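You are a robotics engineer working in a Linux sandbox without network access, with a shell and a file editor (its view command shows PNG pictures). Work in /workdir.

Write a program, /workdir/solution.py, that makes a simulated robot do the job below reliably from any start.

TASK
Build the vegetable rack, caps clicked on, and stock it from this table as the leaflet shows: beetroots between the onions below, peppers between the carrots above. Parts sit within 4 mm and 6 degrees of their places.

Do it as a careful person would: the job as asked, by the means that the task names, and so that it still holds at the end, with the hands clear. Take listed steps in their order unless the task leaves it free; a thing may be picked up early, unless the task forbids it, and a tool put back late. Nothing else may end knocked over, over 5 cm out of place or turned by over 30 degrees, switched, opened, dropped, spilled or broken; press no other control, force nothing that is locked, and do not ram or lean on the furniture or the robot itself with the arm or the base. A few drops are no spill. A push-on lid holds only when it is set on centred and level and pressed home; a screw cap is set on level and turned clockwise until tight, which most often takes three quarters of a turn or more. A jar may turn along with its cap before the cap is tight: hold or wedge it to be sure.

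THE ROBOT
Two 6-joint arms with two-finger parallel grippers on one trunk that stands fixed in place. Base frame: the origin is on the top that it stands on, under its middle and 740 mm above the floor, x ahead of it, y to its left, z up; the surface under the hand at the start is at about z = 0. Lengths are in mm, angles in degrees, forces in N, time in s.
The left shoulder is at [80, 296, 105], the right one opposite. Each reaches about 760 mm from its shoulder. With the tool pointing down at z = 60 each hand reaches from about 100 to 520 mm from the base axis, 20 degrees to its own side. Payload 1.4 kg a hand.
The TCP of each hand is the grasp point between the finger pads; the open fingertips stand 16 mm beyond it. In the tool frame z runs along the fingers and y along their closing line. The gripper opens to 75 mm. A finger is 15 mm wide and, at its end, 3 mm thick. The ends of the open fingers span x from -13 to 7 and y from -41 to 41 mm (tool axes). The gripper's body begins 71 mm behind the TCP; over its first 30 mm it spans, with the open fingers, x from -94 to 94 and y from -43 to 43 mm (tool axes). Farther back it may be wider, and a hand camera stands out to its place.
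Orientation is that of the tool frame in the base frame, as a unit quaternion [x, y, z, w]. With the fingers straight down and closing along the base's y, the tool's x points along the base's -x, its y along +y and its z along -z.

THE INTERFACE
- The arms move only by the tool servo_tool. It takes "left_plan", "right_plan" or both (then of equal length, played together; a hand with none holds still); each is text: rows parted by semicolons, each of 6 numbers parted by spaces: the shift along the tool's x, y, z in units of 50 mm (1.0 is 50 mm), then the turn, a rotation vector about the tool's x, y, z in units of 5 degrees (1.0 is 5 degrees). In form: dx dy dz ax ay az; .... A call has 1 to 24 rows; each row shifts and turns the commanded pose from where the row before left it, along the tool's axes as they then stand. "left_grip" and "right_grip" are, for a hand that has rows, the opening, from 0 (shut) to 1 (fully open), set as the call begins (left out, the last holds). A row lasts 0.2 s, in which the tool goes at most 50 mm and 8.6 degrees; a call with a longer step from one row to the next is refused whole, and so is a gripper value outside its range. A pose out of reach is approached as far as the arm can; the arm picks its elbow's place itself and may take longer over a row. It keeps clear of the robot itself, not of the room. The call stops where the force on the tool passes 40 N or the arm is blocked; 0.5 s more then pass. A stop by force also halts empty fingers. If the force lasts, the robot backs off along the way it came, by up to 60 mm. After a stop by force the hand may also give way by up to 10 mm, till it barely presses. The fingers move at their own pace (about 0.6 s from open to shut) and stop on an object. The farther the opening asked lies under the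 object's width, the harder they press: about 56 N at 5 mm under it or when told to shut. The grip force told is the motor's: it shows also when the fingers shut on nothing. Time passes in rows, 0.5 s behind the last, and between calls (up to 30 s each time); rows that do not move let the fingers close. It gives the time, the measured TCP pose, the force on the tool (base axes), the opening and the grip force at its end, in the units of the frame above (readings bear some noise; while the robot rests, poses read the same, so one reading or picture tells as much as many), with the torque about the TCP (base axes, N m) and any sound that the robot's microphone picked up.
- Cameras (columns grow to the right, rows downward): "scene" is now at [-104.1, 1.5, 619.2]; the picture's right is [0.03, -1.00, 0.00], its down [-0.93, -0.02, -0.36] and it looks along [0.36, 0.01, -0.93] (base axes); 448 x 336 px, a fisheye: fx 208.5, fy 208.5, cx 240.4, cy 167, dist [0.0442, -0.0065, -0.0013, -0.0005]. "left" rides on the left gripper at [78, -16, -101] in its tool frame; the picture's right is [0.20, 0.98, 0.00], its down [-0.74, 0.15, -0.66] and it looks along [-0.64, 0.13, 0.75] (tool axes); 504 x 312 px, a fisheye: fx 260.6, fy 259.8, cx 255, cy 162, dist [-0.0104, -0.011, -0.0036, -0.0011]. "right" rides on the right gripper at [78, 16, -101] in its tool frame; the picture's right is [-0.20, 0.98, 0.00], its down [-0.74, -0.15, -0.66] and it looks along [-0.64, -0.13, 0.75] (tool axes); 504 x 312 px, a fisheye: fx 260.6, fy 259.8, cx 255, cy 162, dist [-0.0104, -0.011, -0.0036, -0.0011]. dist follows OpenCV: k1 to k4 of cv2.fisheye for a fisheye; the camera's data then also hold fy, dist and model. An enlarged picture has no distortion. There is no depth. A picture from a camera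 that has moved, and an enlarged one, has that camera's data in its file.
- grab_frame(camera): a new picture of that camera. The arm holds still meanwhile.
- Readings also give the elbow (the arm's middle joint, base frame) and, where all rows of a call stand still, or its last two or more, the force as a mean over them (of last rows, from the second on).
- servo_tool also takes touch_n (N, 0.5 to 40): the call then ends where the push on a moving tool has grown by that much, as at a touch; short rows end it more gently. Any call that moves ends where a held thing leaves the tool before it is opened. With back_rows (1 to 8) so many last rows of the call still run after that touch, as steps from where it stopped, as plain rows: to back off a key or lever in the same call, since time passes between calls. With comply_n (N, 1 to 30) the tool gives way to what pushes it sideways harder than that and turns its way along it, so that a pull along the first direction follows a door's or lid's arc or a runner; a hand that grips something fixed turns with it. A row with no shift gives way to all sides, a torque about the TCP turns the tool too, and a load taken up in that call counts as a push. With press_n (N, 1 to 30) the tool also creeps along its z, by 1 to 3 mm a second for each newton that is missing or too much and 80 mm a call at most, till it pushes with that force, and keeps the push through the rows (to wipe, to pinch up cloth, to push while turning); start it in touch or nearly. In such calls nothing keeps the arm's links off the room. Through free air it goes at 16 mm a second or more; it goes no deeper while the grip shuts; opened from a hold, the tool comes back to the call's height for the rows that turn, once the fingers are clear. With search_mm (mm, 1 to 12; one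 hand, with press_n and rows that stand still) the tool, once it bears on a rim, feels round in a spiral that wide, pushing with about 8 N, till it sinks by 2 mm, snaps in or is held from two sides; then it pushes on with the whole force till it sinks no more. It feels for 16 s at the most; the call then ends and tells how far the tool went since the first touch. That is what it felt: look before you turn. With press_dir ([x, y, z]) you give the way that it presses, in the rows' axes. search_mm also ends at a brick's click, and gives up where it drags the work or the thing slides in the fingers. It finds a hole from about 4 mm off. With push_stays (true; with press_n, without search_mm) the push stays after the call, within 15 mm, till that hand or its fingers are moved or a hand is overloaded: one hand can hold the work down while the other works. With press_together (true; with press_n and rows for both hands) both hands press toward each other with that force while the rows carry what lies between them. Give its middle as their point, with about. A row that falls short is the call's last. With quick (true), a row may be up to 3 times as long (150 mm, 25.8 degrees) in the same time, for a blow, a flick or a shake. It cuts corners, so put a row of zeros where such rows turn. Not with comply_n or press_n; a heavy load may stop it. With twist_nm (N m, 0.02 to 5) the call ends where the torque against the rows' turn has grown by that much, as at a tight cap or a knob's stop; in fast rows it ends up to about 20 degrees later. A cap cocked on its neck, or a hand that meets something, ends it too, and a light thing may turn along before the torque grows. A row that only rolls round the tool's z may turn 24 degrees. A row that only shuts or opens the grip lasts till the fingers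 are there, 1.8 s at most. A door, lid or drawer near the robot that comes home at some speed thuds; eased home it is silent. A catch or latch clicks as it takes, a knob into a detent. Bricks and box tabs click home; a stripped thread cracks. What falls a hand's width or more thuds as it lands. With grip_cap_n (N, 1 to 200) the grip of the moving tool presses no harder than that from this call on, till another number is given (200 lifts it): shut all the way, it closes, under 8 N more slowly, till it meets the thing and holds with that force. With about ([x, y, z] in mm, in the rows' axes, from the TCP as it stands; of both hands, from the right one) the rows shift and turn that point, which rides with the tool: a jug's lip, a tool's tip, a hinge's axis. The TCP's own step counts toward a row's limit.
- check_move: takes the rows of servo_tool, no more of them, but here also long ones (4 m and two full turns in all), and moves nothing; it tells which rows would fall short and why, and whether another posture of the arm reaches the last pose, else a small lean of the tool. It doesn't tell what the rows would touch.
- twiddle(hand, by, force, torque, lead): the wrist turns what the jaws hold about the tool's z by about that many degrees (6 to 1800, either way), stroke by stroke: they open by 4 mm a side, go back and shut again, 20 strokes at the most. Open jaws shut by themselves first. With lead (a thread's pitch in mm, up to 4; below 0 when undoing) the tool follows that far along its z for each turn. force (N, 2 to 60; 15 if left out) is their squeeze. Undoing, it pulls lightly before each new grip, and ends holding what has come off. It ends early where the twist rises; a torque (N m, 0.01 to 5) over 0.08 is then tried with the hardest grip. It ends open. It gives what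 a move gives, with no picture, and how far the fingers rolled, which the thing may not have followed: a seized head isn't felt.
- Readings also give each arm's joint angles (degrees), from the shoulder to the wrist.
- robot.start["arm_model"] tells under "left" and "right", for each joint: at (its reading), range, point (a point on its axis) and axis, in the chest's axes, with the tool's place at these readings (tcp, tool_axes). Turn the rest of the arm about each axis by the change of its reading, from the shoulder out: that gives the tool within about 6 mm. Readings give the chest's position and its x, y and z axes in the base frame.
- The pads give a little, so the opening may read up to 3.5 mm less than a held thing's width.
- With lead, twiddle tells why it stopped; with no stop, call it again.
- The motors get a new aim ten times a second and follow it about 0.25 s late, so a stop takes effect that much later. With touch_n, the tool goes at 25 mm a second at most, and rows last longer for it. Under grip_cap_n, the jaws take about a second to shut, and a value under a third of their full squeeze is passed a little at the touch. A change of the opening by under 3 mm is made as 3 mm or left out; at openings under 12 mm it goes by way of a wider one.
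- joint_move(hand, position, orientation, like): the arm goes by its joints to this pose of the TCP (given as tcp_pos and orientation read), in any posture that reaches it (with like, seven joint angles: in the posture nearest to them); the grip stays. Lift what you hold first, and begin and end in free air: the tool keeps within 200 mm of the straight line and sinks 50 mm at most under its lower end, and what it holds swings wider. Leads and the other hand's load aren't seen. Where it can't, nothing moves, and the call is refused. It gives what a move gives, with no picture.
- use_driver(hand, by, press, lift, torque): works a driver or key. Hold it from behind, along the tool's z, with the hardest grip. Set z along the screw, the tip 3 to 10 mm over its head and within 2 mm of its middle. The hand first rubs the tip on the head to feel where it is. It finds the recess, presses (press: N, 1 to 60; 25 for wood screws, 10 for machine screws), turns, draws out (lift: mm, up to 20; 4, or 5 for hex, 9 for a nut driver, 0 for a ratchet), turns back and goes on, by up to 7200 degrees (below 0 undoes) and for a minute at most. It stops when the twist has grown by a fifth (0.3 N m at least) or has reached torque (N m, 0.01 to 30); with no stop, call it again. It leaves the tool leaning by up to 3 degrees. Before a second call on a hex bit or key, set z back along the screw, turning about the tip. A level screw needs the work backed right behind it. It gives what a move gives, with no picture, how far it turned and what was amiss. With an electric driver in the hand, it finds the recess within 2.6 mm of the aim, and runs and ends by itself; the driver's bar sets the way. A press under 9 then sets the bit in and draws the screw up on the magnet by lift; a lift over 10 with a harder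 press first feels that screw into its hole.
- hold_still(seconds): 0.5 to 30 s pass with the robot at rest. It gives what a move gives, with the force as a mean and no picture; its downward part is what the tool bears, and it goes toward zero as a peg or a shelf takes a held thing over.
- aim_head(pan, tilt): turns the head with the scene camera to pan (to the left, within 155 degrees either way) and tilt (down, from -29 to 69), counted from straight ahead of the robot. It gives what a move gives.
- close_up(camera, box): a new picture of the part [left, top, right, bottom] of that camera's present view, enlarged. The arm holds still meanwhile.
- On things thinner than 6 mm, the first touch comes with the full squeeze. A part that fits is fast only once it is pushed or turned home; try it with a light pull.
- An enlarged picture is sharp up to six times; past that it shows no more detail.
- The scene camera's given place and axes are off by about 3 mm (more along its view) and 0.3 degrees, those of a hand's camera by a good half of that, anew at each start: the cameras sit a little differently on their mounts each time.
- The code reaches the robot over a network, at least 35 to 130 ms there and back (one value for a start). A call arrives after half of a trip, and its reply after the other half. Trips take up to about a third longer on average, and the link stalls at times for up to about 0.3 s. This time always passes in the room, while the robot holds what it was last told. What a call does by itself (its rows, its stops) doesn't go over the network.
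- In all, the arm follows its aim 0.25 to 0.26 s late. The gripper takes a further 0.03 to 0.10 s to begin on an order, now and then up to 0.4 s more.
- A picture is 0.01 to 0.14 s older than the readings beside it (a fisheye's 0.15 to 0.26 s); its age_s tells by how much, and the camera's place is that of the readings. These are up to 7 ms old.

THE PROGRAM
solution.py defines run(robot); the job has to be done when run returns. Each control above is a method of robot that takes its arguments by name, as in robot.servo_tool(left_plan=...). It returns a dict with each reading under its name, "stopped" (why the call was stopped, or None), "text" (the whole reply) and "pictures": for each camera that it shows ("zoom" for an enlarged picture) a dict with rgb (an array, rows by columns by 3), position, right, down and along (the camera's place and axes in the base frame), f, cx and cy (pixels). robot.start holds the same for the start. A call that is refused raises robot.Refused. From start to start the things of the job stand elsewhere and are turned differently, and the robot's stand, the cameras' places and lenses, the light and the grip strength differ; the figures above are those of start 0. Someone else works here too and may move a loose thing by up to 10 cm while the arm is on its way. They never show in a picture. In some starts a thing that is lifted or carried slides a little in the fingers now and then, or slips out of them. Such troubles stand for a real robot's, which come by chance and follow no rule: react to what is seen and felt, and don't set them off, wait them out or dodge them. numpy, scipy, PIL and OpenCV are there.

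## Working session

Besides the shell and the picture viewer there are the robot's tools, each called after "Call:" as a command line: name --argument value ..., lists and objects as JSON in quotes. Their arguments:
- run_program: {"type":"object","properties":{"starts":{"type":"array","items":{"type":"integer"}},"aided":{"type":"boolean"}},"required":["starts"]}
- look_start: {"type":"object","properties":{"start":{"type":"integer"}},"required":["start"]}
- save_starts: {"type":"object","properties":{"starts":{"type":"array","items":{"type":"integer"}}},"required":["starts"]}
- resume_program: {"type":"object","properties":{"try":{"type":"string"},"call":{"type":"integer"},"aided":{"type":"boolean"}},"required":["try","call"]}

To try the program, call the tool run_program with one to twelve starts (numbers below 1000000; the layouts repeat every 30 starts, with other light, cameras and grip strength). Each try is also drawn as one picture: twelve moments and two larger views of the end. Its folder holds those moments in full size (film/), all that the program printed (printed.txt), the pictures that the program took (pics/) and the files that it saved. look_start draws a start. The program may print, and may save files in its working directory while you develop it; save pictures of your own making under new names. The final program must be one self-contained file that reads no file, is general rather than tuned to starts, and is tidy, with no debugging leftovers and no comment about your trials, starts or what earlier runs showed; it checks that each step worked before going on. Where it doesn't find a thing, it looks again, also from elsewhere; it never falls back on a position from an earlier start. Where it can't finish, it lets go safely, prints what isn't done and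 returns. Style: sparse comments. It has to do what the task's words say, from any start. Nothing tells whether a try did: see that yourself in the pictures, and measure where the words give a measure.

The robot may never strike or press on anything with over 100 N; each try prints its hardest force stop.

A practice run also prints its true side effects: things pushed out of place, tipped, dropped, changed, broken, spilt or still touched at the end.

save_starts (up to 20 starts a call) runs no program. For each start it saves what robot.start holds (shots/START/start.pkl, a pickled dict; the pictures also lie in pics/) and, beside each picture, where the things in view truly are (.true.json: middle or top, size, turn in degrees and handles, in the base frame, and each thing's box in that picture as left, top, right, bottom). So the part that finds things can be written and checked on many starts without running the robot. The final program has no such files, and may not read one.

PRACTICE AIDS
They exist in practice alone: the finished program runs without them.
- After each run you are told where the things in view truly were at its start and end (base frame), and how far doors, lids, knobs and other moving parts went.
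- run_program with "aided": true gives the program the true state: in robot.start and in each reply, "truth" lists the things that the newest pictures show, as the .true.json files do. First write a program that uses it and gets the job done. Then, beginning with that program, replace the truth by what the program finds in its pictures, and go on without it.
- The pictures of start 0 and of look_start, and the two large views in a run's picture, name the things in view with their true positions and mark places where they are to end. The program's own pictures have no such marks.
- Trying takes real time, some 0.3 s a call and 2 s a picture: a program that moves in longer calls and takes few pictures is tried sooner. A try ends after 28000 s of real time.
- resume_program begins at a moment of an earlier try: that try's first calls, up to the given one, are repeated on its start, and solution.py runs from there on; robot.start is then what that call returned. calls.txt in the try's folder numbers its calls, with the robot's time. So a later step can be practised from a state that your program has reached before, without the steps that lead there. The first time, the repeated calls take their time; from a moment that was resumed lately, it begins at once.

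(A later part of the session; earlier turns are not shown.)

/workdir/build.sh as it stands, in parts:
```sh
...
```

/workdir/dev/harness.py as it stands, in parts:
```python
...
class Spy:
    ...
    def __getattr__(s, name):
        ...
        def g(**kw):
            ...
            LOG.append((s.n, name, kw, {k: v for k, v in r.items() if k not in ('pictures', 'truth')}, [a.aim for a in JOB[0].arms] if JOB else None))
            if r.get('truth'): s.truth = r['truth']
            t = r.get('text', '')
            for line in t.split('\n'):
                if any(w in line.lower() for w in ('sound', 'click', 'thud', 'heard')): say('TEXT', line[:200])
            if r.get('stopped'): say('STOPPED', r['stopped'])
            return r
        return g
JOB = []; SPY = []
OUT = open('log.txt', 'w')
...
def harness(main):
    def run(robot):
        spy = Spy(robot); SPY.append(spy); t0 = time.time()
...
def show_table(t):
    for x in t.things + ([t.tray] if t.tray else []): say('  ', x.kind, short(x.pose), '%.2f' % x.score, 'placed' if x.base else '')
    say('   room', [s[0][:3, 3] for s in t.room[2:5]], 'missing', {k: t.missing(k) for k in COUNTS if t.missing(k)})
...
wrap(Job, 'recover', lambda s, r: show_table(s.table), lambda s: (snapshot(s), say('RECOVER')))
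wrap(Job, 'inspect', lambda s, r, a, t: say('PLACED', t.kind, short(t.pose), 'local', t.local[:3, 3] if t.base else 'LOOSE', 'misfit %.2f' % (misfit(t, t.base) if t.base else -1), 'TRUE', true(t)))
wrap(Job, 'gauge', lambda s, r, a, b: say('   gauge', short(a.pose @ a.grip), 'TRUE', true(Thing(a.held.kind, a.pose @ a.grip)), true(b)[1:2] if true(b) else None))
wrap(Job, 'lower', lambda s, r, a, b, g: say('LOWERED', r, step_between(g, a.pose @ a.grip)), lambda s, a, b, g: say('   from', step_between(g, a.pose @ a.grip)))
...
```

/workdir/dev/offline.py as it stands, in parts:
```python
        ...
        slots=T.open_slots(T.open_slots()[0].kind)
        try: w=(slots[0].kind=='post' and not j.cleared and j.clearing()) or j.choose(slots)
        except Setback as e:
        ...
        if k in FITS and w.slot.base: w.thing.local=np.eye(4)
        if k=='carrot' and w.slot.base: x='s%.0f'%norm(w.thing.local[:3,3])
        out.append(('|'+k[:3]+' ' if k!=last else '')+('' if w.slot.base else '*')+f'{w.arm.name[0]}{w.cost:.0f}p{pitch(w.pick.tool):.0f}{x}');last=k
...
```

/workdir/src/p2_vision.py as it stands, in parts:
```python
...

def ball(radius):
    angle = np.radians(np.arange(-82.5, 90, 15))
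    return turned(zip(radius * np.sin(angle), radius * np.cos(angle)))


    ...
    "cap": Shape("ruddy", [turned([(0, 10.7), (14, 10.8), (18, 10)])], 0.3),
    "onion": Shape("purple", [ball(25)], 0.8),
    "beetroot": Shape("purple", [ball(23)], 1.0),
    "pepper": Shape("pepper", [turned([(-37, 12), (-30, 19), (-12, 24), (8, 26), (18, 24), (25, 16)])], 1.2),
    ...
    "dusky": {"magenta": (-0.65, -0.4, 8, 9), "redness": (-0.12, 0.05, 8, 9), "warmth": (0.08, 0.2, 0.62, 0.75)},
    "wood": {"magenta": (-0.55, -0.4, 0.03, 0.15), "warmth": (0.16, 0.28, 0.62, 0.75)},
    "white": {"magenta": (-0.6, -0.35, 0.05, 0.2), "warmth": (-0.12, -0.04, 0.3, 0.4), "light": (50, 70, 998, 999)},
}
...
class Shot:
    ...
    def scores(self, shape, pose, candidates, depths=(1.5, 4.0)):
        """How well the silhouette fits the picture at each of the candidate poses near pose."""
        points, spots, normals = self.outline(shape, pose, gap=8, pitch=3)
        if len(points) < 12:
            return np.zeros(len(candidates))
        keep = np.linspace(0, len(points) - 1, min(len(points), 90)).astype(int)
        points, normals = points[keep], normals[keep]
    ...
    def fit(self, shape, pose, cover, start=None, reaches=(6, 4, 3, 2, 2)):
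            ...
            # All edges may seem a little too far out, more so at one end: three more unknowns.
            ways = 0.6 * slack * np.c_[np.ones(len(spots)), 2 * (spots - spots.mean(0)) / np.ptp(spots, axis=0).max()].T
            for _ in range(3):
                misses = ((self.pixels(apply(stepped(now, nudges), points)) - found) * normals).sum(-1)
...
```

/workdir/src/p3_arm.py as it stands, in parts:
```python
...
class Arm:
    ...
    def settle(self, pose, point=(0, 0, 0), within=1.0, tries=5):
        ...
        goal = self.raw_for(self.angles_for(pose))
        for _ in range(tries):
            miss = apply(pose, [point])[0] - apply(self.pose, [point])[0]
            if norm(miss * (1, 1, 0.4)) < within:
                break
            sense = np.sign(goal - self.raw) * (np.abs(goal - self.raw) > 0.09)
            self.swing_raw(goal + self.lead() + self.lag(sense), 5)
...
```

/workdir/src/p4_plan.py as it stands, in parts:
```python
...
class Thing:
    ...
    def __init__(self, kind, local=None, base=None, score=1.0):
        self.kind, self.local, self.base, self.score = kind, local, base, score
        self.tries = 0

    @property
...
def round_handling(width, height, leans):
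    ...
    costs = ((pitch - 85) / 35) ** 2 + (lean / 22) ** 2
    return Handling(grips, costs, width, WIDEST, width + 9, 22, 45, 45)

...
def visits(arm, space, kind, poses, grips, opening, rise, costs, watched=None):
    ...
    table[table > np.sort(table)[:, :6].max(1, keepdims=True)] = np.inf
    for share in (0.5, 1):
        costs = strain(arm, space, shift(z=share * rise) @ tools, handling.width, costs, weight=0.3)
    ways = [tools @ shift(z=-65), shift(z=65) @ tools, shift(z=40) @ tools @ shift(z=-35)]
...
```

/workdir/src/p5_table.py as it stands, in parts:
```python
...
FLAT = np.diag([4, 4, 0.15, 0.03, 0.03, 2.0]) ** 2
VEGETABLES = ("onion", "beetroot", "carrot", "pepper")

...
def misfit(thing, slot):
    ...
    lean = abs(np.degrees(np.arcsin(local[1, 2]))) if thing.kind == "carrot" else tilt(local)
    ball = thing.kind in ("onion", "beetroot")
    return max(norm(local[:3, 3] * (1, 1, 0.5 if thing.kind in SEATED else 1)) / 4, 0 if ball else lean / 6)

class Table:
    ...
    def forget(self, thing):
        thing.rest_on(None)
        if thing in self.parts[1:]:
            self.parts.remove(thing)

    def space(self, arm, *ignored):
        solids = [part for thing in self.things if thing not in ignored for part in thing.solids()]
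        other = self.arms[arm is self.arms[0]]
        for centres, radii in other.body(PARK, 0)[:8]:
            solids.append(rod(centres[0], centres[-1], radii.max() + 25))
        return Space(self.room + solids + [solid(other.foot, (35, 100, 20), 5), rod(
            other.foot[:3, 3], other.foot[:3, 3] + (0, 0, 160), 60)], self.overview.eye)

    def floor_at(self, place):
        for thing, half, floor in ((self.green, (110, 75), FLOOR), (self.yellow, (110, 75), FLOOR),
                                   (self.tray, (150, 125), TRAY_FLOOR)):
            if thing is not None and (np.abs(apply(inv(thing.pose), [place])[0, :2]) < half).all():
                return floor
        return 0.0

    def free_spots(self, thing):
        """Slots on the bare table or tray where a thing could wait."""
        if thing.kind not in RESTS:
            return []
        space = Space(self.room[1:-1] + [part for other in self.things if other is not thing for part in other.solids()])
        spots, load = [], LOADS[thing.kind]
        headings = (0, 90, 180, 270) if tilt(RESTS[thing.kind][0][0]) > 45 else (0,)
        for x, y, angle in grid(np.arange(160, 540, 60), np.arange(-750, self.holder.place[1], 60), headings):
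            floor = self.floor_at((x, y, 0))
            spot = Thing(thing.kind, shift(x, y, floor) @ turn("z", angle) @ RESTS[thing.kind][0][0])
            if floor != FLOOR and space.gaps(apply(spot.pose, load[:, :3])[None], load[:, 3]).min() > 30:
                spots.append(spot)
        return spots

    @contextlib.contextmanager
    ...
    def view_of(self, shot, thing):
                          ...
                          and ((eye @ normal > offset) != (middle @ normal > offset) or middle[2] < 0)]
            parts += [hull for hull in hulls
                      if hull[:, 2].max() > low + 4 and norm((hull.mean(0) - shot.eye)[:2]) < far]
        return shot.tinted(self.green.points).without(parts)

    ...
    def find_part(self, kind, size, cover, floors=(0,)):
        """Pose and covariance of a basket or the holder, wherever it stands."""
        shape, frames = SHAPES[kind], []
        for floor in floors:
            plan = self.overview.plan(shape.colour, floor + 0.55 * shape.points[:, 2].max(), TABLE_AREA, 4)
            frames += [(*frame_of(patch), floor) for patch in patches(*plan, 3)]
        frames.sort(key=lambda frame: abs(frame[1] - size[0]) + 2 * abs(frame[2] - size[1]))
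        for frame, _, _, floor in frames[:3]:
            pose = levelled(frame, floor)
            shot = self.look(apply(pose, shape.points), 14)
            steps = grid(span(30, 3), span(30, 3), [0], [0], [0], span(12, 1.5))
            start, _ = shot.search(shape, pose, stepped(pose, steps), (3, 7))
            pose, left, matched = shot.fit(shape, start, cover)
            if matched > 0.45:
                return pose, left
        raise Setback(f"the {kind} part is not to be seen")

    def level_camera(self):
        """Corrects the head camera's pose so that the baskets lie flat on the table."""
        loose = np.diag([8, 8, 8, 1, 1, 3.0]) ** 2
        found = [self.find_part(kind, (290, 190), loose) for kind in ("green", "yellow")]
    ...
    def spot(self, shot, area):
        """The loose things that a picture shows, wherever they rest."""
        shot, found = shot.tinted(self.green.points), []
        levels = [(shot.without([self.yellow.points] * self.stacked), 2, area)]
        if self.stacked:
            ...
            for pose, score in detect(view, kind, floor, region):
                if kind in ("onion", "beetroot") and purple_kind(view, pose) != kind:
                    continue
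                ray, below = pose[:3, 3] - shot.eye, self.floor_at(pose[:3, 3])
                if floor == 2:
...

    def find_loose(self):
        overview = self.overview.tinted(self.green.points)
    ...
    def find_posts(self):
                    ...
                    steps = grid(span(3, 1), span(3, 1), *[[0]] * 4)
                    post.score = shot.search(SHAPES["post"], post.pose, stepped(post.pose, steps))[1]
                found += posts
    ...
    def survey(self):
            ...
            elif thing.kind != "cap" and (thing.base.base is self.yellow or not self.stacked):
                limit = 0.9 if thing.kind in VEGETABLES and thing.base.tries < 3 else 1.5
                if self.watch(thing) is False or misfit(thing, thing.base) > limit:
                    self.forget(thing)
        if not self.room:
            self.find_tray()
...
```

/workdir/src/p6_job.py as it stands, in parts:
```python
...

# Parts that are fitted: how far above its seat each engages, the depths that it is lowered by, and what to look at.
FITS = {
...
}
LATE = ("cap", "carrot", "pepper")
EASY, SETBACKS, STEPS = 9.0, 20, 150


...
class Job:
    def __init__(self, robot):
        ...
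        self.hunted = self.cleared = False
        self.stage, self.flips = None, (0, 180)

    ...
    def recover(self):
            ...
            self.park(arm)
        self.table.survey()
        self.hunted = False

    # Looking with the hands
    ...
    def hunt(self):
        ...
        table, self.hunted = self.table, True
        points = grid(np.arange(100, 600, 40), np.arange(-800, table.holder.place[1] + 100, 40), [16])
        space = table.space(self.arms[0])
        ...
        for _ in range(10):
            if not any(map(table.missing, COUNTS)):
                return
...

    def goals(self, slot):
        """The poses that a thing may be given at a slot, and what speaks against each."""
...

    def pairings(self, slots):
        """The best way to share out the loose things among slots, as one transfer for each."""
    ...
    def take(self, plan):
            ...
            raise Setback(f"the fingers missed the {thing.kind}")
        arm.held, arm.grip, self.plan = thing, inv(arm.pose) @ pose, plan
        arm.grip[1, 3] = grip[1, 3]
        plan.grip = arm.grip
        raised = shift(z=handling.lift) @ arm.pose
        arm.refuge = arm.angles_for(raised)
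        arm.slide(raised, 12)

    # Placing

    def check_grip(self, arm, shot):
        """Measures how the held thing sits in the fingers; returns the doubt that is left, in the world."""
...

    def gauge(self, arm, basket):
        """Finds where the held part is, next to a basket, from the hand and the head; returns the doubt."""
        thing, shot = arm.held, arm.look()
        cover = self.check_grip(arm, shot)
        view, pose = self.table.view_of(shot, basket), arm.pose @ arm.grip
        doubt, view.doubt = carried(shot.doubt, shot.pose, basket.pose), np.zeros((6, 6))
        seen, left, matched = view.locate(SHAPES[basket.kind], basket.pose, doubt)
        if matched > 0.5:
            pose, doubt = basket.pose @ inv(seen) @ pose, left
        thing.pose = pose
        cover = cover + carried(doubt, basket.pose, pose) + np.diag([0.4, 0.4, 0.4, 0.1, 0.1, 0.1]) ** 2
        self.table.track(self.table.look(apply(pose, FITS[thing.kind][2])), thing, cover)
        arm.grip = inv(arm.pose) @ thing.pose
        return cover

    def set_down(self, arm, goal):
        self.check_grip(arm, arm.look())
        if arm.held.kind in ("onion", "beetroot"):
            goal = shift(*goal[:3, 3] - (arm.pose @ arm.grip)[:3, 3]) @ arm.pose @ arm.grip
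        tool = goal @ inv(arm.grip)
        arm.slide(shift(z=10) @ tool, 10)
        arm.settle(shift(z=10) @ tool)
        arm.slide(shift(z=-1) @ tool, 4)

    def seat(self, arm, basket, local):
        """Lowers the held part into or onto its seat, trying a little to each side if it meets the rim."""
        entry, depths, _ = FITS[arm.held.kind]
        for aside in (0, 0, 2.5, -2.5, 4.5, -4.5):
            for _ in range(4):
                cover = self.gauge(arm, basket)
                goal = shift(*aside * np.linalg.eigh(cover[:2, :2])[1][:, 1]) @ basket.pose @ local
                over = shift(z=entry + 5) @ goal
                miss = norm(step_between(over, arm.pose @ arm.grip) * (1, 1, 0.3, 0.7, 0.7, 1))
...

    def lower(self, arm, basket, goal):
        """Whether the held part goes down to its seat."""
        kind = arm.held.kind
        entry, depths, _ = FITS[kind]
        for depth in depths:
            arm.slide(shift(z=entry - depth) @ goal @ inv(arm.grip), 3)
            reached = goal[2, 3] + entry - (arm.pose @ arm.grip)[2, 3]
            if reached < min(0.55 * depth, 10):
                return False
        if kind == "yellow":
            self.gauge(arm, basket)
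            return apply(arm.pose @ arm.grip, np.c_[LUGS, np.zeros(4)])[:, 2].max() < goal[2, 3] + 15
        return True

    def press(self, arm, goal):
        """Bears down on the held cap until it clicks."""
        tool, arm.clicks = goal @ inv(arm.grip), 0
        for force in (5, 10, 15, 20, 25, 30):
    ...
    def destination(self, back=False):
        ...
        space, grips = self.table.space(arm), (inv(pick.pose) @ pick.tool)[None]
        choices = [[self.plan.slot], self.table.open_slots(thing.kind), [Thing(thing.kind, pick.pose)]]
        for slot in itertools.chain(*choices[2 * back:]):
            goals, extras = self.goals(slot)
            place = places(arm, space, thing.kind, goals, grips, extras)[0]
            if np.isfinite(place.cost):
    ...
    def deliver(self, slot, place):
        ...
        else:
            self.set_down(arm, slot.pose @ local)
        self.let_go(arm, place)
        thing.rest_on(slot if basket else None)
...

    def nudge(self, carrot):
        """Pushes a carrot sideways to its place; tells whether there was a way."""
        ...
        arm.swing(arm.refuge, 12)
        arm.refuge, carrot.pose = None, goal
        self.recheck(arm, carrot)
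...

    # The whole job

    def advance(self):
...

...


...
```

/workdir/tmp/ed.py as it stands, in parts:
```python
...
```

```bash
cd /workdir && cp -r src tmp/src_020 && python3 - <<'EOF'
exec(open('tmp/ed.py').read())
# ---- vision
sub(V,'''def ball(radius):
    angle = np.radians(np.arange(-82.5, 90, 15))
    return turned(zip(radius * np.sin(angle), radius * np.cos(angle)))''','''def ball(radius, height, middle):
    angle = np.radians(np.arange(-82.5, 90, 15))
    return turned(zip(middle + height / 2 * np.sin(angle), radius * np.cos(angle)))''')
sub(V,'[ball(25)], 0.8)','[ball(25, 45, -2)], 0.8)')
sub(V,'[ball(23)], 1.0)','[ball(23, 43, -1.5)], 1.0)')
sub(V,'''            ways = 0.6 * slack * np.c_[np.ones(len(spots)), 2 * (spots - spots.mean(0)) / np.ptp(spots, axis=0).max()].T
''','''            sides = (spots - spots.mean(0)) / np.ptp(spots, axis=0).max()
            ways = slack * np.c_[np.full(len(spots), 0.45 + 1.5 * shape.rough), 1.2 * sides].T
''')
sub(V,'''        points, spots, normals = self.outline(shape, pose, gap=8, pitch=3)
        if len(points) < 12:
            return np.zeros(len(candidates))
''','''        points, spots, normals = self.outline(shape, pose, gap=8, pitch=3)
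        if len(points) < 12:
            return np.zeros(len(candidates))
''')
# ---- arm
sub(A,'''        for _ in range(tries):
            miss = apply(pose, [point])[0] - apply(self.pose, [point])[0]
            if norm(miss * (1, 1, 0.4)) < within:
                break
''','''        for attempt in range(tries):
            miss = apply(pose, [point])[0] - apply(self.pose, [point])[0]
            if norm(miss * (1, 1, 0.4)) < within:
                break
            if attempt and norm(miss) > 12:
                raise Setback("the hand is held up")
''')
# ---- plan
sub(P,'''    for share in (0.5, 1):
        costs = strain(arm, space, shift(z=share * rise) @ tools, handling.width, costs, weight=0.3)''','''    for share in (0, 0.5, 1):
        costs = strain(arm, space, shift(z=share * rise) @ tools, handling.width, costs, weight=0.25)''')
sub(P,'Handling(grips, costs, width, WIDEST, width + 9, 22, 45, 45)','Handling(grips, costs, width, width + 17, width + 9, 22, 45, 45)')
# ---- table
between(T,'    def floor_at(self, place):','    def free_spots','''    def floor_at(self, place):
        """The height of what lies under a place."""
        floors = [0.0]
        for thing, half, floor in ((self.green, (110, 75), FLOOR), (self.yellow, (110, 75), FLOOR),
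                                   (self.tray, (150, 125), TRAY_FLOOR)):
            if thing is not None and thing.place[2] < place[2]:
                floors += [thing.place[2] + floor] * bool((abs(apply(inv(thing.pose), [place])[0, :2]) < half).all())
        return max(floors)

    def lay(self, thing):
        """Takes a thing that was let go to lie at rest."""
        rest, (x, y, _) = RESTS[thing.kind][0][0], thing.pose[:3, 2]
        spin = turn("z", np.degrees(np.arctan2(y, x)) * (tilt(rest) > 45))
        thing.pose = shift(*thing.place[:2], self.floor_at(thing.place + (0, 0, 10))) @ spin @ rest

    def astray(self):
        """The vegetables that are too far off their places and worth another try."""
        return [thing for thing in self.things if thing.kind in VEGETABLES and thing.base
                and misfit(thing, thing.base) > (0.75, 0.85, 1.0, 1.2, np.inf)[thing.base.mends]]

''')
sub(T,'''            floor = self.floor_at((x, y, 0))
''','''            floor = self.floor_at((x, y, 10))
''')
sub(T,'if floor != FLOOR and space','if abs(floor - FLOOR) > 0.5 and space')
sub(T,'''            parts += [hull for hull in hulls
                      if hull[:, 2].max() > low + 4 and norm((hull.mean(0) - shot.eye)[:2]) < far]
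''','''            alike = SHAPES[other.kind].colour == SHAPES[thing.kind].colour
            parts += [hull for hull in hulls
                      if alike or hull[:, 2].max() > low + 4 and norm((hull.mean(0) - shot.eye)[:2]) < far]
''')
between(T,'''        frames.sort(key=lambda frame: abs(frame[1] - size[0])''','    def level_camera','''        frames.sort(key=lambda frame: abs(frame[1] - size[0]) + 2 * abs(frame[2] - size[1]))
        steps, best = grid(span(75, 3), span(30, 3), [0], span(12, 2)).T, (None, None, 0)
        for frame, _, _, floor in frames[:3]:
            start = levelled(frame, floor)
            start, _ = self.overview.search(shape, start, start @ shift(*steps[:3]) @ turn("z", steps[3]), (4, 9))
            pose, _, _ = (shot := self.look(apply(start, shape.points), 14)).locate(shape, start, 3 * FLAT)
            best = max(best, shot.fit(shape, pose, cover), key=lambda fit: fit[2])
            if best[2] > 0.7:
                break
        if best[2] < 0.45:
            raise Setback(f"the {kind} part is not to be seen")
        return best[:2]

''')
between(T,'''                ray, below = pose[:3, 3] - shot.eye''','    def find_loose','''                ray, below = pose[:3, 3] - shot.eye, self.floor_at(pose[:3, 3] + (0, 0, 5))
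                if abs(below - floor) < 10 and ray[2] < -0.45 * norm(ray):
                    found.append(Thing(kind, shift(*ray * (below - floor) / ray[2]) @ pose, score=score))
        return found

    def notice(self, shot, centre):
        """Corrects the loose things near centre where a picture from a hand clearly shows them elsewhere."""
        for seen in self.spot(shot, np.add.outer(centre[:2], (-140, 140))):
            for thing in self.loose(seen.kind):
                if 7 < distance(thing.pose, seen.pose) < 35 and seen.score > thing.score - 0.1:
                    thing.pose, thing.score = seen.pose, seen.score

    def admit(self, found):
        """Takes in the likeliest of the things found, as many as the job has."""
        for thing in sorted(found, key=lambda thing: -thing.score):
            apart = all(distance(thing.pose, other.pose) > (18 if "cap" in (thing.kind, other.kind) else 28)
                        for other in self.parts[1:])
            if apart and thing.score > 0.5 and self.missing(thing.kind):
                slot = min(self.open_slots(thing.kind), key=lambda slot: misfit(thing, slot))
                self.parts.append(thing)
                if misfit(thing, slot) < (11 if thing.kind in VEGETABLES and slot.tries else 1):
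                    thing.rest_on(slot)

''')
sub(T,'stepped(post.pose, steps))[1]','stepped(post.pose, steps))[1] + 0.15')
between(T,'''                limit = 0.9 if thing.kind''','        if not self.room:','''                if self.watch(thing) is False or misfit(thing, thing.base) > (1.5 if thing.kind == "post" else 11):
                    self.forget(thing)
''')
sub(P,'        self.tries = 0\n','        self.tries = self.mends = 0\n')
# ---- job
sub(J,'''        points = grid(np.arange(100, 600, 40)''','''        points = grid(np.arange(100, 600, 40)''')
sub(J,'if not any(map(table.missing, COUNTS)):','if not any(map(table.missing, RESTS)):')
between(J,'    def goals(self, slot):','    def pairings','''    def goals(self, slot, space):
        """The poses that a thing may be given at a slot, and what speaks against each."""
        if slot.kind == "yellow":
            return slot.pose @ turn("z", np.array([0, 180])), 0
        poses, costs, load = slot.pose[None], 0, LOADS[slot.kind]
        if slot.kind == "carrot" and slot.base:
            placed = [thing for thing in self.table.things if thing.kind == "carrot" and thing.base]
            flip, short = grid([180 * (thing.local[2, 2] < 0) for thing in placed[:1]] or self.flips, SHORTFALLS).T
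            inward = shift(y=-np.sign(slot.local[1, 3]) * short)
            poses, costs = slot.pose @ inward @ turn("x", flip) @ turn("y", -4), 5 * (short > 0) + short / 20
        if slot.kind in VEGETABLES:
            costs = np.where(space.gaps(apply(poses, load[:, :3]), load[:, 3]).min(1) > -6, costs, np.inf)
        return poses, costs

    def transfers(self, thing, slots, start=None):
        """For each slot, the best way to carry a thing there from where it is or from start."""
        options = [[Transfer(thing, slot)] for slot in slots]
        for arm in self.ready_arms:
            space = self.table.space(arm, thing)
            starts = picks(arm, space, start or thing)
            costs = np.array([[pick.cost] for pick in starts])
            for slot, ways in zip(slots, options):
                goals, extras = self.goals(slot, space)
                ends = places(arm, space, thing.kind, goals, HANDLING[thing.kind].grips, costs + extras)
                ways += [Transfer(thing, slot, arm, pick, place) for pick, place in zip(starts, ends)]
        return [cheapest(ways) for ways in options]

''')
sub(J,'LATE = ("cap", "carrot", "pepper")\n','LATE = ("cap", "carrot", "pepper")\nSHORTFALLS = (0, 12, 20, 28, 38)  # A carrot may be laid this far short of its place and pushed the rest.\n')
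sub(J,'''        arm.held, arm.grip, self.plan = thing, inv(arm.pose) @ pose, plan
        arm.grip[1, 3] = grip[1, 3]
        plan.grip = arm.grip
        raised = shift(z=handling.lift) @ arm.pose
        arm.refuge = arm.angles_for(raised)
        arm.slide(raised, 12)
''','''        thing.rest_on(None)
        arm.held, arm.grip, self.plan = thing, inv(arm.pose) @ pose, plan
        arm.grip[1, 3] = grip[1, 3]
        plan.grip, tool = arm.grip, arm.pose
        raised = shift(z=handling.lift) @ tool
        arm.refuge = arm.angles_for(raised)
        arm.slide(raised, 12)
        if (raised - arm.pose)[2, 3] > 7 + 2 * WEIGHTS[thing.kind]:
            arm.slide(tool, 8)
            self.let_go(arm, pick)
            raise Setback(f"something came along with the {thing.kind}")
''')
between(J,'    def check_grip(self, arm, shot):','    def seat(','''    def gauge(self, arm, basket):
        """Finds where the held thing is, from the hand and the head; returns the doubt in that."""
        thing, tool, shot = arm.held, arm.pose, arm.look()
        thing.pose = tool @ self.plan.grip
        cover = carried(spread(tool, (3.5, 0.7, 3.5, 1, 2.5, 1)), tool, thing.pose)
        cover = inv(inv(cover) + np.diag([0, 0, 1 / 2.5, 0, 0, 0]) ** 2)
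        view, pose = self.table.view_of(shot, thing), thing.pose
        view.doubt = np.diag([0.5, 0.5, 0.5, 0.08, 0.08, 0.08]) ** 2
        seen, left, matched = view.locate(SHAPES[thing.kind], pose, cover)
        if matched > 0.6:
            pose, cover = seen, left
        view, doubt = self.table.view_of(shot, basket), carried(shot.doubt, shot.pose, basket.pose)
        view.doubt = np.zeros((6, 6))
        seen, left, matched = view.locate(SHAPES[basket.kind], basket.pose, doubt)
        if matched > 0.5:
            pose, doubt = basket.pose @ inv(seen) @ pose, left
        thing.pose = pose
        cover = cover + carried(doubt, basket.pose, pose) + np.diag([0.4, 0.4, 0.4, 0.1, 0.1, 0.1]) ** 2
        self.table.track(self.table.look(np.vstack([thing.points, thing.points - (0, 0, 20)])), thing, cover)
        arm.grip = inv(arm.pose) @ thing.pose
        return cover

    def set_down(self, arm, basket, goal):
        self.gauge(arm, basket)
        if arm.held.kind in BALLS:
            goal = shift(*goal[:3, 3] - (arm.pose @ arm.grip)[:3, 3]) @ arm.pose @ arm.grip
        tool = goal @ inv(arm.grip)
        arm.slide(shift(z=9) @ tool, 10)
        arm.settle(shift(z=9) @ tool)
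        arm.slide(shift(z=-1) @ tool, 4)

''')
between(J,'    def lower(self, arm, basket, goal):','    def press','''    def lower(self, arm, basket, goal):
        """Whether the held part goes down to its seat."""
        kind = arm.held.kind
        entry, depths = FITS[kind]
        for depth in depths:
            arm.slide(shift(z=entry - depth) @ goal @ inv(arm.grip), 3)
            reached = goal[2, 3] + entry - (arm.pose @ arm.grip)[2, 3]
            if reached < 0.55 * depth:
                break
        if reached < min(0.55 * depths[-1], 10):
            return False
        if kind == "yellow":
            self.gauge(arm, basket)
            return apply(arm.pose @ arm.grip, np.c_[LUGS, np.zeros(4)])[:, 2].max() < goal[2, 3] + 15
        return True

''')
sub(J,'entry, depths, _ = FITS[arm.held.kind]','entry = FITS[arm.held.kind][0]')
between(J,'# Parts that are fitted:','LATE =','''# Parts that are fitted: how far above its seat each engages, and the depths that it is lowered by.
FITS = {
    "post": (RIM - SEAT, (8, 16, 28, 42)),
    "yellow": (POST_LENGTH - SHOULDER, (10, 20, 32)),
    "cap": (POST_LENGTH - SHOULDER - RIM + RING_FOOT, (9,)),
}
''')
sub(J,'''        choices = [[self.plan.slot], self.table.open_slots(thing.kind), [Thing(thing.kind, pick.pose)]]
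        for slot in itertools.chain(*choices[2 * back:]):
            goals, extras = self.goals(slot)
''','''        slots = self.table.open_slots(thing.kind) if self.plan.slot.base else [self.plan.slot]
        slots = [] if back else sorted(slots, key=lambda slot: slot is not self.plan.slot)
        for slot in slots + [Thing(thing.kind, pick.pose)]:
            goals, extras = self.goals(slot, space)
''')
between(J,'''        else:
            self.set_down(arm, slot.pose @ local)''','    def nudge','''        else:
            self.set_down(arm, basket or self.table.green, slot.pose @ local)
        self.let_go(arm, place)
        thing.rest_on(slot if basket else None)
        self.unchecked = thing.kind
        if thing.kind in FITS and basket:
            thing.local = np.eye(4)
            self.inspect(thing)
        elif thing.kind in RESTS:
            self.table.lay(thing)
            self.recheck(arm, thing)

    def inspect(self, part):
        cover = np.diag([1.5, 1.5, 1.5, 1, 1, 1]) ** 2
        if self.table.track(self.table.look(part.points), part, cover) is False or misfit(part, part.base) > 1.2:
            self.table.forget(part)
            raise Setback(f"the {part.kind} doesn't sit right")

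    def mend(self, thing):
        """Brings a vegetable closer to its place, by a push or by setting it down anew."""
        thing.base.mends += 1
        if thing.kind == "carrot" and abs(thing.local[1, 3]) > 2.5 > abs(thing.local[2, 3]) / 1.5 and self.nudge(thing):
            return
        way = self.transfers(thing, [thing.base])[0]
        if way.cost < 2 * EASY:
            self.take(way)

''')
between(J,'''        arm.refuge, carrot.pose = None, goal''','    # The whole job','''        arm.refuge, carrot.pose, self.unchecked = None, goal, "carrot"
        return True

''')
between(J,'    def advance(self):','def run(robot):','''    def advance(self):
        """Takes the next step; tells whether the job is done."""
        table = self.table
        kind = next((slot.kind for slot in table.open_slots()), None)
        for arm in self.arms:
            self.calibrate(arm)
        if any(arm.held for arm in self.arms):
            self.deliver(*self.destination())
        elif self.unchecked not in (None, kind):
            self.recover()
        elif not self.hunted and any(map(table.missing, RESTS)):
            self.hunt()
        elif not self.unchecked and table.astray():
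            self.mend(table.astray()[0])
        elif kind:
            self.take(kind == "post" and not self.cleared and self.clearing() or self.choose(table.open_slots(kind)))
        else:
            return True
        return False

    def work(self, unsure=True):
        setbacks = 0
        for _ in range(STEPS):
            try:
                if unsure:
                    self.recover()
                unsure = False
                if self.advance():
                    return
            except (Setback, self.robot.Refused) as setback:
                print("Looking again:", setback)
                unsure, setbacks = True, setbacks + 1
                if setbacks == SETBACKS:
                    return


''')
sub(J,'''        self.table.survey()
        self.hunted = False
''','''        self.table.survey()
        self.hunted, self.unchecked = False, None
''')
sub(J,'self.stage, self.flips = None, (0, 180)','self.unchecked, self.flips = None, (0, 180)')
sub(T,'VEGETABLES = ("onion", "beetroot", "carrot", "pepper")','BALLS = ("onion", "beetroot")\nVEGETABLES = (*BALLS, "carrot", "pepper")')
sub(T,'''    ball = thing.kind in ("onion", "beetroot")
    return max(norm(local[:3, 3] * (1, 1, 0.5 if thing.kind in SEATED else 1)) / 4, 0 if ball else lean / 6)''','''    off = norm(local[:3, 3] * (1, 1, 0.5 if thing.kind in SEATED else 1))
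    return max(off / 4, 0 if thing.kind in BALLS else lean / 6)''')
sub(T,'if kind in ("onion", "beetroot") and purple_kind','if kind in BALLS and purple_kind')
EOF
grep -n "check_grip\|self.stage" src/*.py dev/harness.py
```

```text
(no output)
```

```bash
cd /workdir && python3 - <<'EOF'
exec(open('tmp/ed.py').read())
sub(T,'''        shot, found = shot.tinted(self.green.points), []
''','''        caps = [thing.points for thing in self.things if thing.kind == "cap" and thing.base]
        shot, found = shot.tinted(self.green.points).without(caps), []
''')
sub(J,'''        self.unchecked = thing.kind
        if thing.kind in FITS and basket:
''','''        self.unchecked = thing.kind
        for other in self.table.things:
            if other.base and other.kind != thing.kind:
                other.base.mends = max(other.base.mends, 2)
        if thing.kind in FITS and basket:
''')
sub('dev/harness.py','''wrap(Job, 'inspect', lambda s, r, a, t: say('PLACED', t.kind, short(t.pose), 'local', t.local[:3, 3] if t.base else 'LOOSE', 'misfit %.2f' % (misfit(t, t.base) if t.base else -1), 'TRUE', true(t)))
wrap(Job, 'gauge', lambda s, r, a, b: say('   gauge', short(a.pose @ a.grip), 'TRUE', true(Thing(a.held.kind, a.pose @ a.grip)), true(b)[1:2] if true(b) else None))''',
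'''def placed(t): say('PLACED', t.kind, short(t.pose), 'local', t.local[:3, 3] if t.base else 'LOOSE', 'misfit %.2f' % (misfit(t, t.base) if t.base else -1), 'TRUE', truelocal(t))
wrap(Job, 'deliver', lambda s, r, *a: placed(s.plan.thing))
wrap(Job, 'mend', None, lambda s, t: say('MEND', t.kind, t.local[:3, 3], 'misfit %.2f' % misfit(t, t.base), t.base.mends, 'TRUE', truelocal(t)))
wrap(Job, 'gauge', lambda s, r, a, b: say('   gauge', short(a.pose @ a.grip), 'grip moved', step_between(a.pose @ s.plan.grip, a.pose @ a.grip), 'TRUE', true(Thing(a.held.kind, a.pose @ a.grip)), true(b)[1:2] if true(b) else None))''')
sub('dev/harness.py','''            if r.get('truth'): s.truth = r['truth']
''','''            if r.get('truth'):
                s.truth = r['truth']
                for t in (s.truth['things'] if isinstance(s.truth, dict) else s.truth):
                    if 'basket' in t['name']: BASKETS[t['name'].split()[0]] = t
''')
sub('dev/harness.py','JOB = []; SPY = []','JOB = []; SPY = []; BASKETS = {}')
sub('dev/harness.py','''say('  ', x.kind, short(x.pose), '%.2f' % x.score, 'placed' if x.base else '')''','''say('  ', x.kind, short(x.pose), '%.2f' % x.score, *(['placed', x.local[:3, 3], 'misfit %.2f' % misfit(x, x.base), 'TRUE', truelocal(x)] if x.base else []))''')
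open('dev/harness.py','a').write('''def truelocal(thing):
    """true offset from the true slot, tilt"""
    r = true(thing)
    if not r or not thing.base or thing.base.base.kind not in BASKETS: return r
    basket = thing.base.base; b = BASKETS[basket.kind]; yaw = heading(basket.pose) + (b['yaw'] - heading(basket.pose) + 90) % 180 - 90
    slot = shift(*b['centre'][:2], b['centre'][2] - 31) @ turn('z', yaw) @ thing.base.local
    return apply(inv(slot), [r[0]])[0] - (0, 0, CENTRE.get(thing.kind, 0)), r[2], r[3]
''')
sub('dev/offline.py','''(slots[0].kind=='post' and not j.cleared and j.clearing()) or j.choose(slots)''','''(slots[0].kind=='post' and not j.cleared and j.clearing()) or j.choose(slots)''')
EOF
cat > tmp/fp.py <<'EOF'
import pickle,json,time,sys,glob
for f in sorted(glob.glob('/workdir/src/p*.py')): exec(open(f).read())
np.set_printoptions(precision=1,suppress=True,linewidth=170)
def load(f):
    d=json.load(open(f[:-4]+'.json')); d['rgb']=cv2.imread(f)[:,:,::-1]; return d
for run in sorted(glob.glob('runs/010_start*'))+sorted(glob.glob('runs/020_start*')):
    s=int(run.split('start')[1])
    f=[x for x in sorted(glob.glob(run+'/pics/*_scene.png'))][1]
    p=load(f)
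    class R: pass
    r=R();r.start=pickle.load(open(f'/workdir/shots/{s}/start.pkl','rb'));j=Job(r);T=j.table
    for a in j.arms:a.raw=PARK.copy()
    r.grab_frame=lambda camera:{'pictures':{'scene':p}}
    T.look(); T.look=lambda *a:T.overview
    th=json.load(open(f'/workdir/shots/{s}/pics/000_scene.true.json'))['things']
    for c in ('left','right'): th+=json.load(open(f'/workdir/shots/{s}/pics/000_{c}.true.json'))['things']
    out=[];t0=time.time()
    for k,size,n in (('green',(290,190),'green basket'),('yellow',(290,190),'yellow basket'),('holder',(250,75),'rack post')):
        c=np.mean(list({tuple(t['centre']) for t in th if t['name']==n}),0)
        try: out.append((k,T.find_part(k,size,FLAT)[0][:2,3]-c[:2]))
        except Setback as e: out.append(e)
    print(run,f[-13:],*out,'%.1fs'%(time.time()-t0))
EOF
OMP_NUM_THREADS=1 python3 tmp/fp.py
```

```text
runs/010_start0 008_scene.png ('green', array([ 1.3, -0.7])) ('yellow', array([ 0.7, -1.2])) ('holder', array([ 4.1, -1.2])) 2.0s
runs/010_start13 008_scene.png ('green', array([-3.7,  0.9])) ('yellow', array([-5.9,  0.2])) ('holder', array([-4.6,  0.6])) 1.5s
runs/010_start18 008_scene.png ('green', array([3.2, 2.6])) ('yellow', array([3.8, 3.9])) ('holder', array([3.2, 3.4])) 1.7s
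runs/010_start2 008_scene.png ('green', array([0.2, 2.5])) ('yellow', array([-0.9,  0.5])) ('holder', array([ 0.3, -0.8])) 1.6s
runs/010_start21 008_scene.png ('green', array([1.2, 4.2])) ('yellow', array([2.5, 5. ])) ('holder', array([3.4, 4.7])) 1.5s
runs/010_start23 008_scene.png ('green', array([-0.2,  0.5])) ('yellow', array([0.5, 1.1])) ('holder', array([1.5, 2.1])) 1.2s
runs/010_start4 008_scene.png ('green', array([ 3.7, -7.8])) ('yellow', array([ 1.9, -2.4])) ('holder', array([ 0.2, -1. ])) 1.7s
runs/010_start9 008_scene.png ('green', array([0.6, 3.7])) ('yellow', array([1.6, 5.8])) ('holder', array([1.6, 7. ])) 1.2s
runs/020_start0 010_scene.png ('green', array([ 1.6, -0.6])) ('yellow', array([ 1.9, -0.9])) ('holder', array([ 3.7, -1.2])) 1.8s
runs/020_start18 010_scene.png ('green', array([3.1, 2.8])) ('yellow', array([5.4, 3.5])) ('holder', array([ 401.5, -805.8])) 1.7s
runs/020_start2 010_scene.png ('green', array([0.8, 2.4])) ('yellow', array([-0.6,  0.8])) ('holder', array([ 0.4, -0.6])) 1.3s
runs/020_start23 010_scene.png ('green', array([-0.5,  0.4])) ('yellow', array([0.7, 0.8])) ('holder', array([1.5, 2. ])) 1.0s
```

```bash
cd /workdir && cat > tmp/fp2.py <<'EOF'
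import pickle,json,time,sys,glob
for f in sorted(glob.glob('/workdir/src/p*.py')): exec(open(f).read())
np.set_printoptions(precision=2,suppress=True,linewidth=170)
def load(f):
    d=json.load(open(f[:-4]+'.json')); d['rgb']=cv2.imread(f)[:,:,::-1]; return d
rows=[]
for f in ('runs/020_start18/pics/010_scene.png','runs/020_start18/pics/013_zoom.png','runs/020_start0/pics/013_zoom.png','runs/020_start2/pics/013_zoom.png','runs/020_start23/pics/013_zoom.png'):
    p=load(f);s=Shot(p,camera_pose(p),None)
    im=p['rgb'][:,:,::-1];w=np.repeat((s.colour('wood')*255).astype(np.uint8)[...,None],3,2)
    col=np.vstack([cv2.resize(x,(400,400)) for x in (im,w)]);rows.append(col)
    if 'zoom' in f:
        for q in np.argwhere(np.ones((1,1))): pass
cv2.imwrite('tmp/m.png',np.hstack(rows))
p=load('runs/020_start18/pics/013_zoom.png');s=Shot(p,camera_pose(p),None)
for u,v in ((200,290),(180,335),(235,270),(225,310),(262,175),(285,170)): print((u,v),p['rgb'][v,u],[round(float(s.maps[k][v,u]),2) for k in ('magenta','warmth','redness')])
EOF
python3 tmp/fp2.py
```

```text
(200, 290) [202 163 121] [-0.08, 0.25, 0.21]
(180, 335) [140 107  76] [-0.07, 0.29, 0.25]
(235, 270) [85 62 35] [-0.21, 0.39, 0.29]
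(225, 310) [65 48 28] [-0.18, 0.37, 0.28]
(262, 175) [146 114  81] [-0.1, 0.3, 0.25]
(285, 170) [97 66 31] [-0.31, 0.51, 0.36]
```

View /workdir/tmp/m.png

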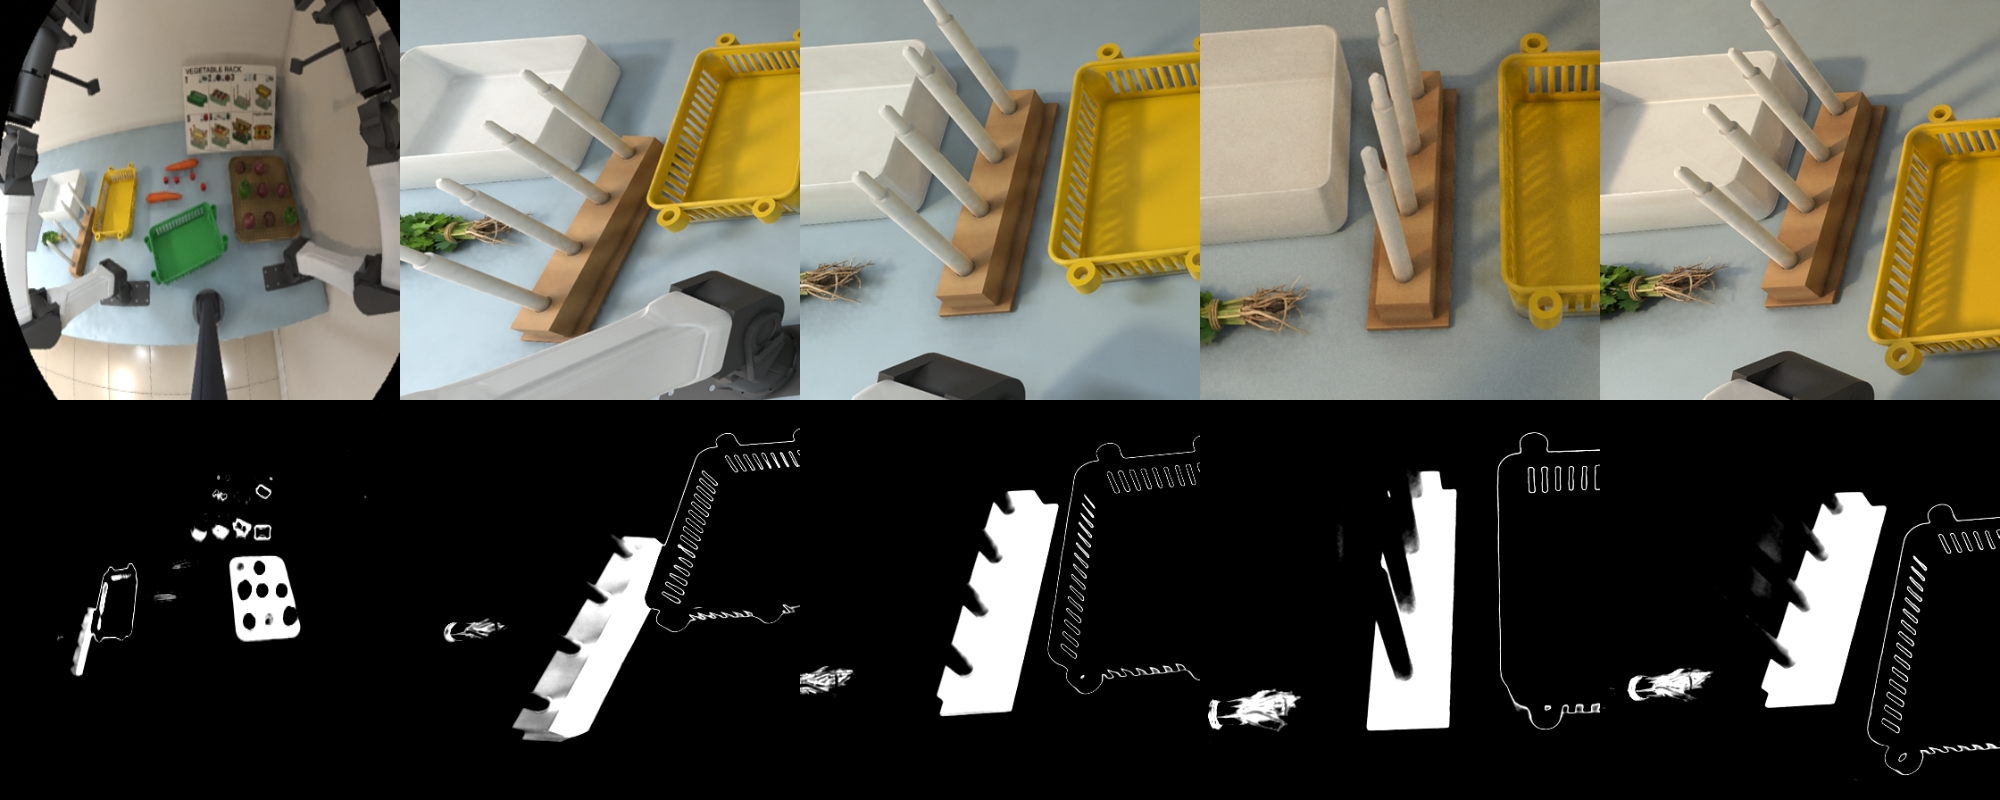

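```bash
cd /workdir && python3 - <<'EOF'
exec(open('tmp/ed.py').read())
sub(V,'"warmth": (0.16, 0.28, 0.62, 0.75)},\n    "white"','"warmth": (0.14, 0.24, 0.62, 0.75)},\n    "white"')
sub(T,'''        shape, frames = SHAPES[kind], []
        for floor in floors:
            plan = self.overview.plan(''','''        shape, frames, overview = SHAPES[kind], [], self.overview
        if kind == "holder":
            overview = overview.without([apply(self.yellow.pose, 1.04 * SHAPES["yellow"].points)])
        for floor in floors:
            plan = overview.plan(''')
sub(T,'start, _ = self.overview.search(shape, start,','start, _ = overview.search(shape, start,')
sub(T,'''            pose, _, _ = (shot := self.look(apply(start, shape.points), 14)).locate(shape, start, 3 * FLAT)
            best = max(best, shot.fit(shape, pose, cover), key=lambda fit: fit[2])
''','''            shot = self.look(apply(start, shape.points), 14)
            best = max(best, shot.fit(shape, shot.locate(shape, start, 3 * FLAT)[0], cover), key=lambda fit: fit[2])
''')
sub('tmp/fp.py',"try: out.append((k,T.find_part(k,size,FLAT)[0][:2,3]-c[:2]))","try: getattr(T,k).pose=T.find_part(k,size,FLAT)[0];out.append((k,getattr(T,k).place[:2]-c[:2]))")
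EOF
OMP_NUM_THREADS=1 python3 tmp/fp.py; OMP_NUM_THREADS=1 python3 dev/offline.py 0 2
```

```text
runs/010_start0 008_scene.png ('green', array([ 1.3, -0.7])) ('yellow', array([ 0.7, -1.2])) ('holder', array([ 4.3, -1.1])) 1.7s
runs/010_start13 008_scene.png ('green', array([-3.7,  0.9])) ('yellow', array([-5.9,  0.2])) ('holder', array([-4.6,  0.1])) 1.6s
runs/010_start18 008_scene.png ('green', array([3.2, 2.6])) ('yellow', array([3.8, 3.9])) ('holder', array([0.3, 3. ])) 1.3s
runs/010_start2 008_scene.png ('green', array([0.2, 2.5])) ('yellow', array([-0.9,  0.5])) ('holder', array([ 0.4, -0.9])) 1.6s
runs/010_start21 008_scene.png ('green', array([1.2, 4.2])) ('yellow', array([2.5, 5. ])) ('holder', array([3.5, 4.6])) 1.4s
runs/010_start23 008_scene.png ('green', array([-0.2,  0.5])) ('yellow', array([0.5, 1.1])) ('holder', array([1.8, 2. ])) 1.2s
runs/010_start4 008_scene.png ('green', array([ 3.7, -7.8])) ('yellow', array([ 1.9, -2.4])) ('holder', array([ -3.5, -22.3])) 1.6s
runs/010_start9 008_scene.png ('green', array([0.6, 3.7])) ('yellow', array([1.6, 5.8])) ('holder', array([1.6, 7.1])) 1.2s
runs/020_start0 010_scene.png ('green', array([ 1.6, -0.6])) ('yellow', array([ 1.9, -0.9])) ('holder', array([ 4.6, -1.2])) 1.7s
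runs/020_start18 010_scene.png ('green', array([3.1, 2.8])) ('yellow', array([5.4, 3.5])) ('holder', array([-27.6,   8.2])) 1.7s
runs/020_start2 010_scene.png ('green', array([0.8, 2.4])) ('yellow', array([-0.6,  0.8])) ('holder', array([ 0.2, -0.6])) 1.6s
runs/020_start23 010_scene.png ('green', array([-0.5,  0.4])) ('yellow', array([0.7, 0.8])) ('holder', array([1.5, 1.9])) 1.1s
0 47s [290. -85.] |oni r3p65 r3p75 r1p90 r4p72 |bee r0p70 r0p90 |cap *r12p75 |car *r11p90 |pos l2p45 l1p45 l0p65 l0p70 |yel l3p64h0.5 |cap r5p60 l5p55 l6p60 r7p55h0.6 |car r7p67s20 r6p71s0 |pep r1p70 
  !!no way to move a pepper
2 65s [ 251. -343.] |oni r3p72 r3p75 r2p75 r3p75 |bee r0p70 r0p90 |car *r15p82 |pos r1p50 r0p60 r0p60 r0p55 |yel r4p55h0.4 |cap r5p60 r5p60 r7p50h0.5 r10p50h1.0 |car r16p71s38 r4p73s0 
  !!no way to move a pepper 
  !!no way to move a pepper
```

```bash
cd /workdir && python3 - <<'EOF'
exec(open('tmp/ed.py').read())
between(T,'''        steps, best = grid(span(75, 3)''','''            if best[2] > 0.7:''','''        x, y, angle = grid(span(72, 3), span(27, 3), span(12, 2)).T
        steps, best = shift(x, y) @ turn("z", angle), (None, None, 0)
        for frame, _, _, floor in frames[:3]:
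            start = levelled(frame, floor)
            start, _ = overview.search(shape, start, start @ steps, (4, 9))
            shot = self.look(apply(start, shape.points), 14)
            start, _ = shot.search(shape, start, start @ steps, (3, 7))
            best = max(best, shot.fit(shape, start, cover), key=lambda fit: fit[2])
''')
sub('dev/offline.py',"x='s%.0f'%norm(w.thing.local[:3,3])","x='s%.0f'%norm(w.thing.local[:3,3]);w.thing.local[:3,3]=0")
sub('tmp/fp.py',"T.look(); T.look=lambda *a:T.overview","T.look(); zs=iter(sorted(glob.glob(run+'/pics/*_zoom.png'))); T.look=lambda *a:Shot(z:=load(next(zs)),camera_pose(z),T.doubt) if '020' in run else T.overview")
EOF
OMP_NUM_THREADS=1 python3 tmp/fp.py
```

```text
runs/010_start0 008_scene.png ('green', array([ 1.3, -0.6])) ('yellow', array([ 1.1, -0.9])) ('holder', array([ 4.2, -1.1])) 1.9s
runs/010_start13 008_scene.png ('green', array([-3.8,  0.8])) ('yellow', array([-5.3,  0.2])) ('holder', array([-4.4,  0. ])) 1.8s
runs/010_start18 008_scene.png ('green', array([3.3, 2.5])) ('yellow', array([4.3, 3.6])) ('holder', array([3.7, 2.9])) 1.4s
runs/010_start2 008_scene.png ('green', array([0.4, 2.3])) ('yellow', array([-0.5,  0.4])) ('holder', array([ 0.4, -0.9])) 1.8s
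runs/010_start21 008_scene.png ('green', array([1. , 4.2])) ('yellow', array([2.7, 5.1])) ('holder', array([3.4, 4.9])) 1.7s
runs/010_start23 008_scene.png ('green', array([0.6, 0.6])) ('yellow', array([0.2, 0.9])) ('holder', array([1.6, 2. ])) 1.3s
runs/010_start4 008_scene.png ('green', array([ 3.9, -8.2])) ('yellow', array([ 1.9, -2.4])) ('holder', array([ -1.6, -23. ])) 1.7s
runs/010_start9 008_scene.png ('green', array([0.5, 3.7])) ('yellow', array([0.7, 5.6])) ('holder', array([1.6, 7. ])) 1.3s
runs/020_start0 010_scene.png ('green', array([ 1. , -0.8])) ('yellow', array([ 1.6, -1.8])) ('holder', array([ 2.8, -2. ])) 1.3s
runs/020_start18 010_scene.png ('green', array([3. , 2.7])) ('yellow', array([3.9, 3. ])) ('holder', array([3.9, 3.8])) 1.5s
runs/020_start2 010_scene.png ('green', array([-1.1,  1.6])) ('yellow', array([-3.6, -0.3])) ('holder', array([ 0.4, -2. ])) 1.6s
runs/020_start23 010_scene.png ('green', array([-0.4,  0.2])) ('yellow', array([0.2, 0.2])) ('holder', array([1. , 1.4])) 1.4s
```

```bash
cd /workdir && cat > dev/mix.py <<'EOF'
SETBACKS=5
def main(robot):
    j=Job(robot)
    if round(robot.start['left_tcp_pos'][0]*10)%3:
        say('RACK ONLY'); j.table.slots=[s for s in j.table.slots if s.kind not in BALLS]
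        _open=j.table.open_slots
    j.unfold(); j.work()
run=harness(main)
EOF
python3 - <<'EOF'
exec(open('/workdir/tmp/ed.py').read())
sub(T,'''                slot = min(self.open_slots(thing.kind), key=lambda slot: misfit(thing, slot))
                self.parts.append(thing)
                if misfit(thing, slot) < (11 if thing.kind in VEGETABLES and slot.tries else 1):
                    thing.rest_on(slot)
''','''                self.parts.append(thing)
                for slot in sorted(self.open_slots(thing.kind), key=lambda slot: misfit(thing, slot))[:1]:
                    if misfit(thing, slot) < (11 if thing.kind in VEGETABLES and slot.tries else 1):
                        thing.rest_on(slot)
''')
import pickle
print([(s,round(pickle.load(open(f'/workdir/shots/{s}/start.pkl','rb'))['left_tcp_pos'][0]*10)%3) for s in range(30)])
EOF
./build.sh dev/mix.py
```

```text
[(0, 2), (1, 0), (2, 0), (3, 1), (4, 1), (5, 2), (6, 0), (7, 1), (8, 1), (9, 2), (10, 1), (11, 0), (12, 1), (13, 2), (14, 2), (15, 0), (16, 0), (17, 2), (18, 2), (19, 2), (20, 2), (21, 1), (22, 2), (23, 0), (24, 2), (25, 2), (26, 1), (27, 0), (28, 2), (29, 0)]
2121 solution.py
```

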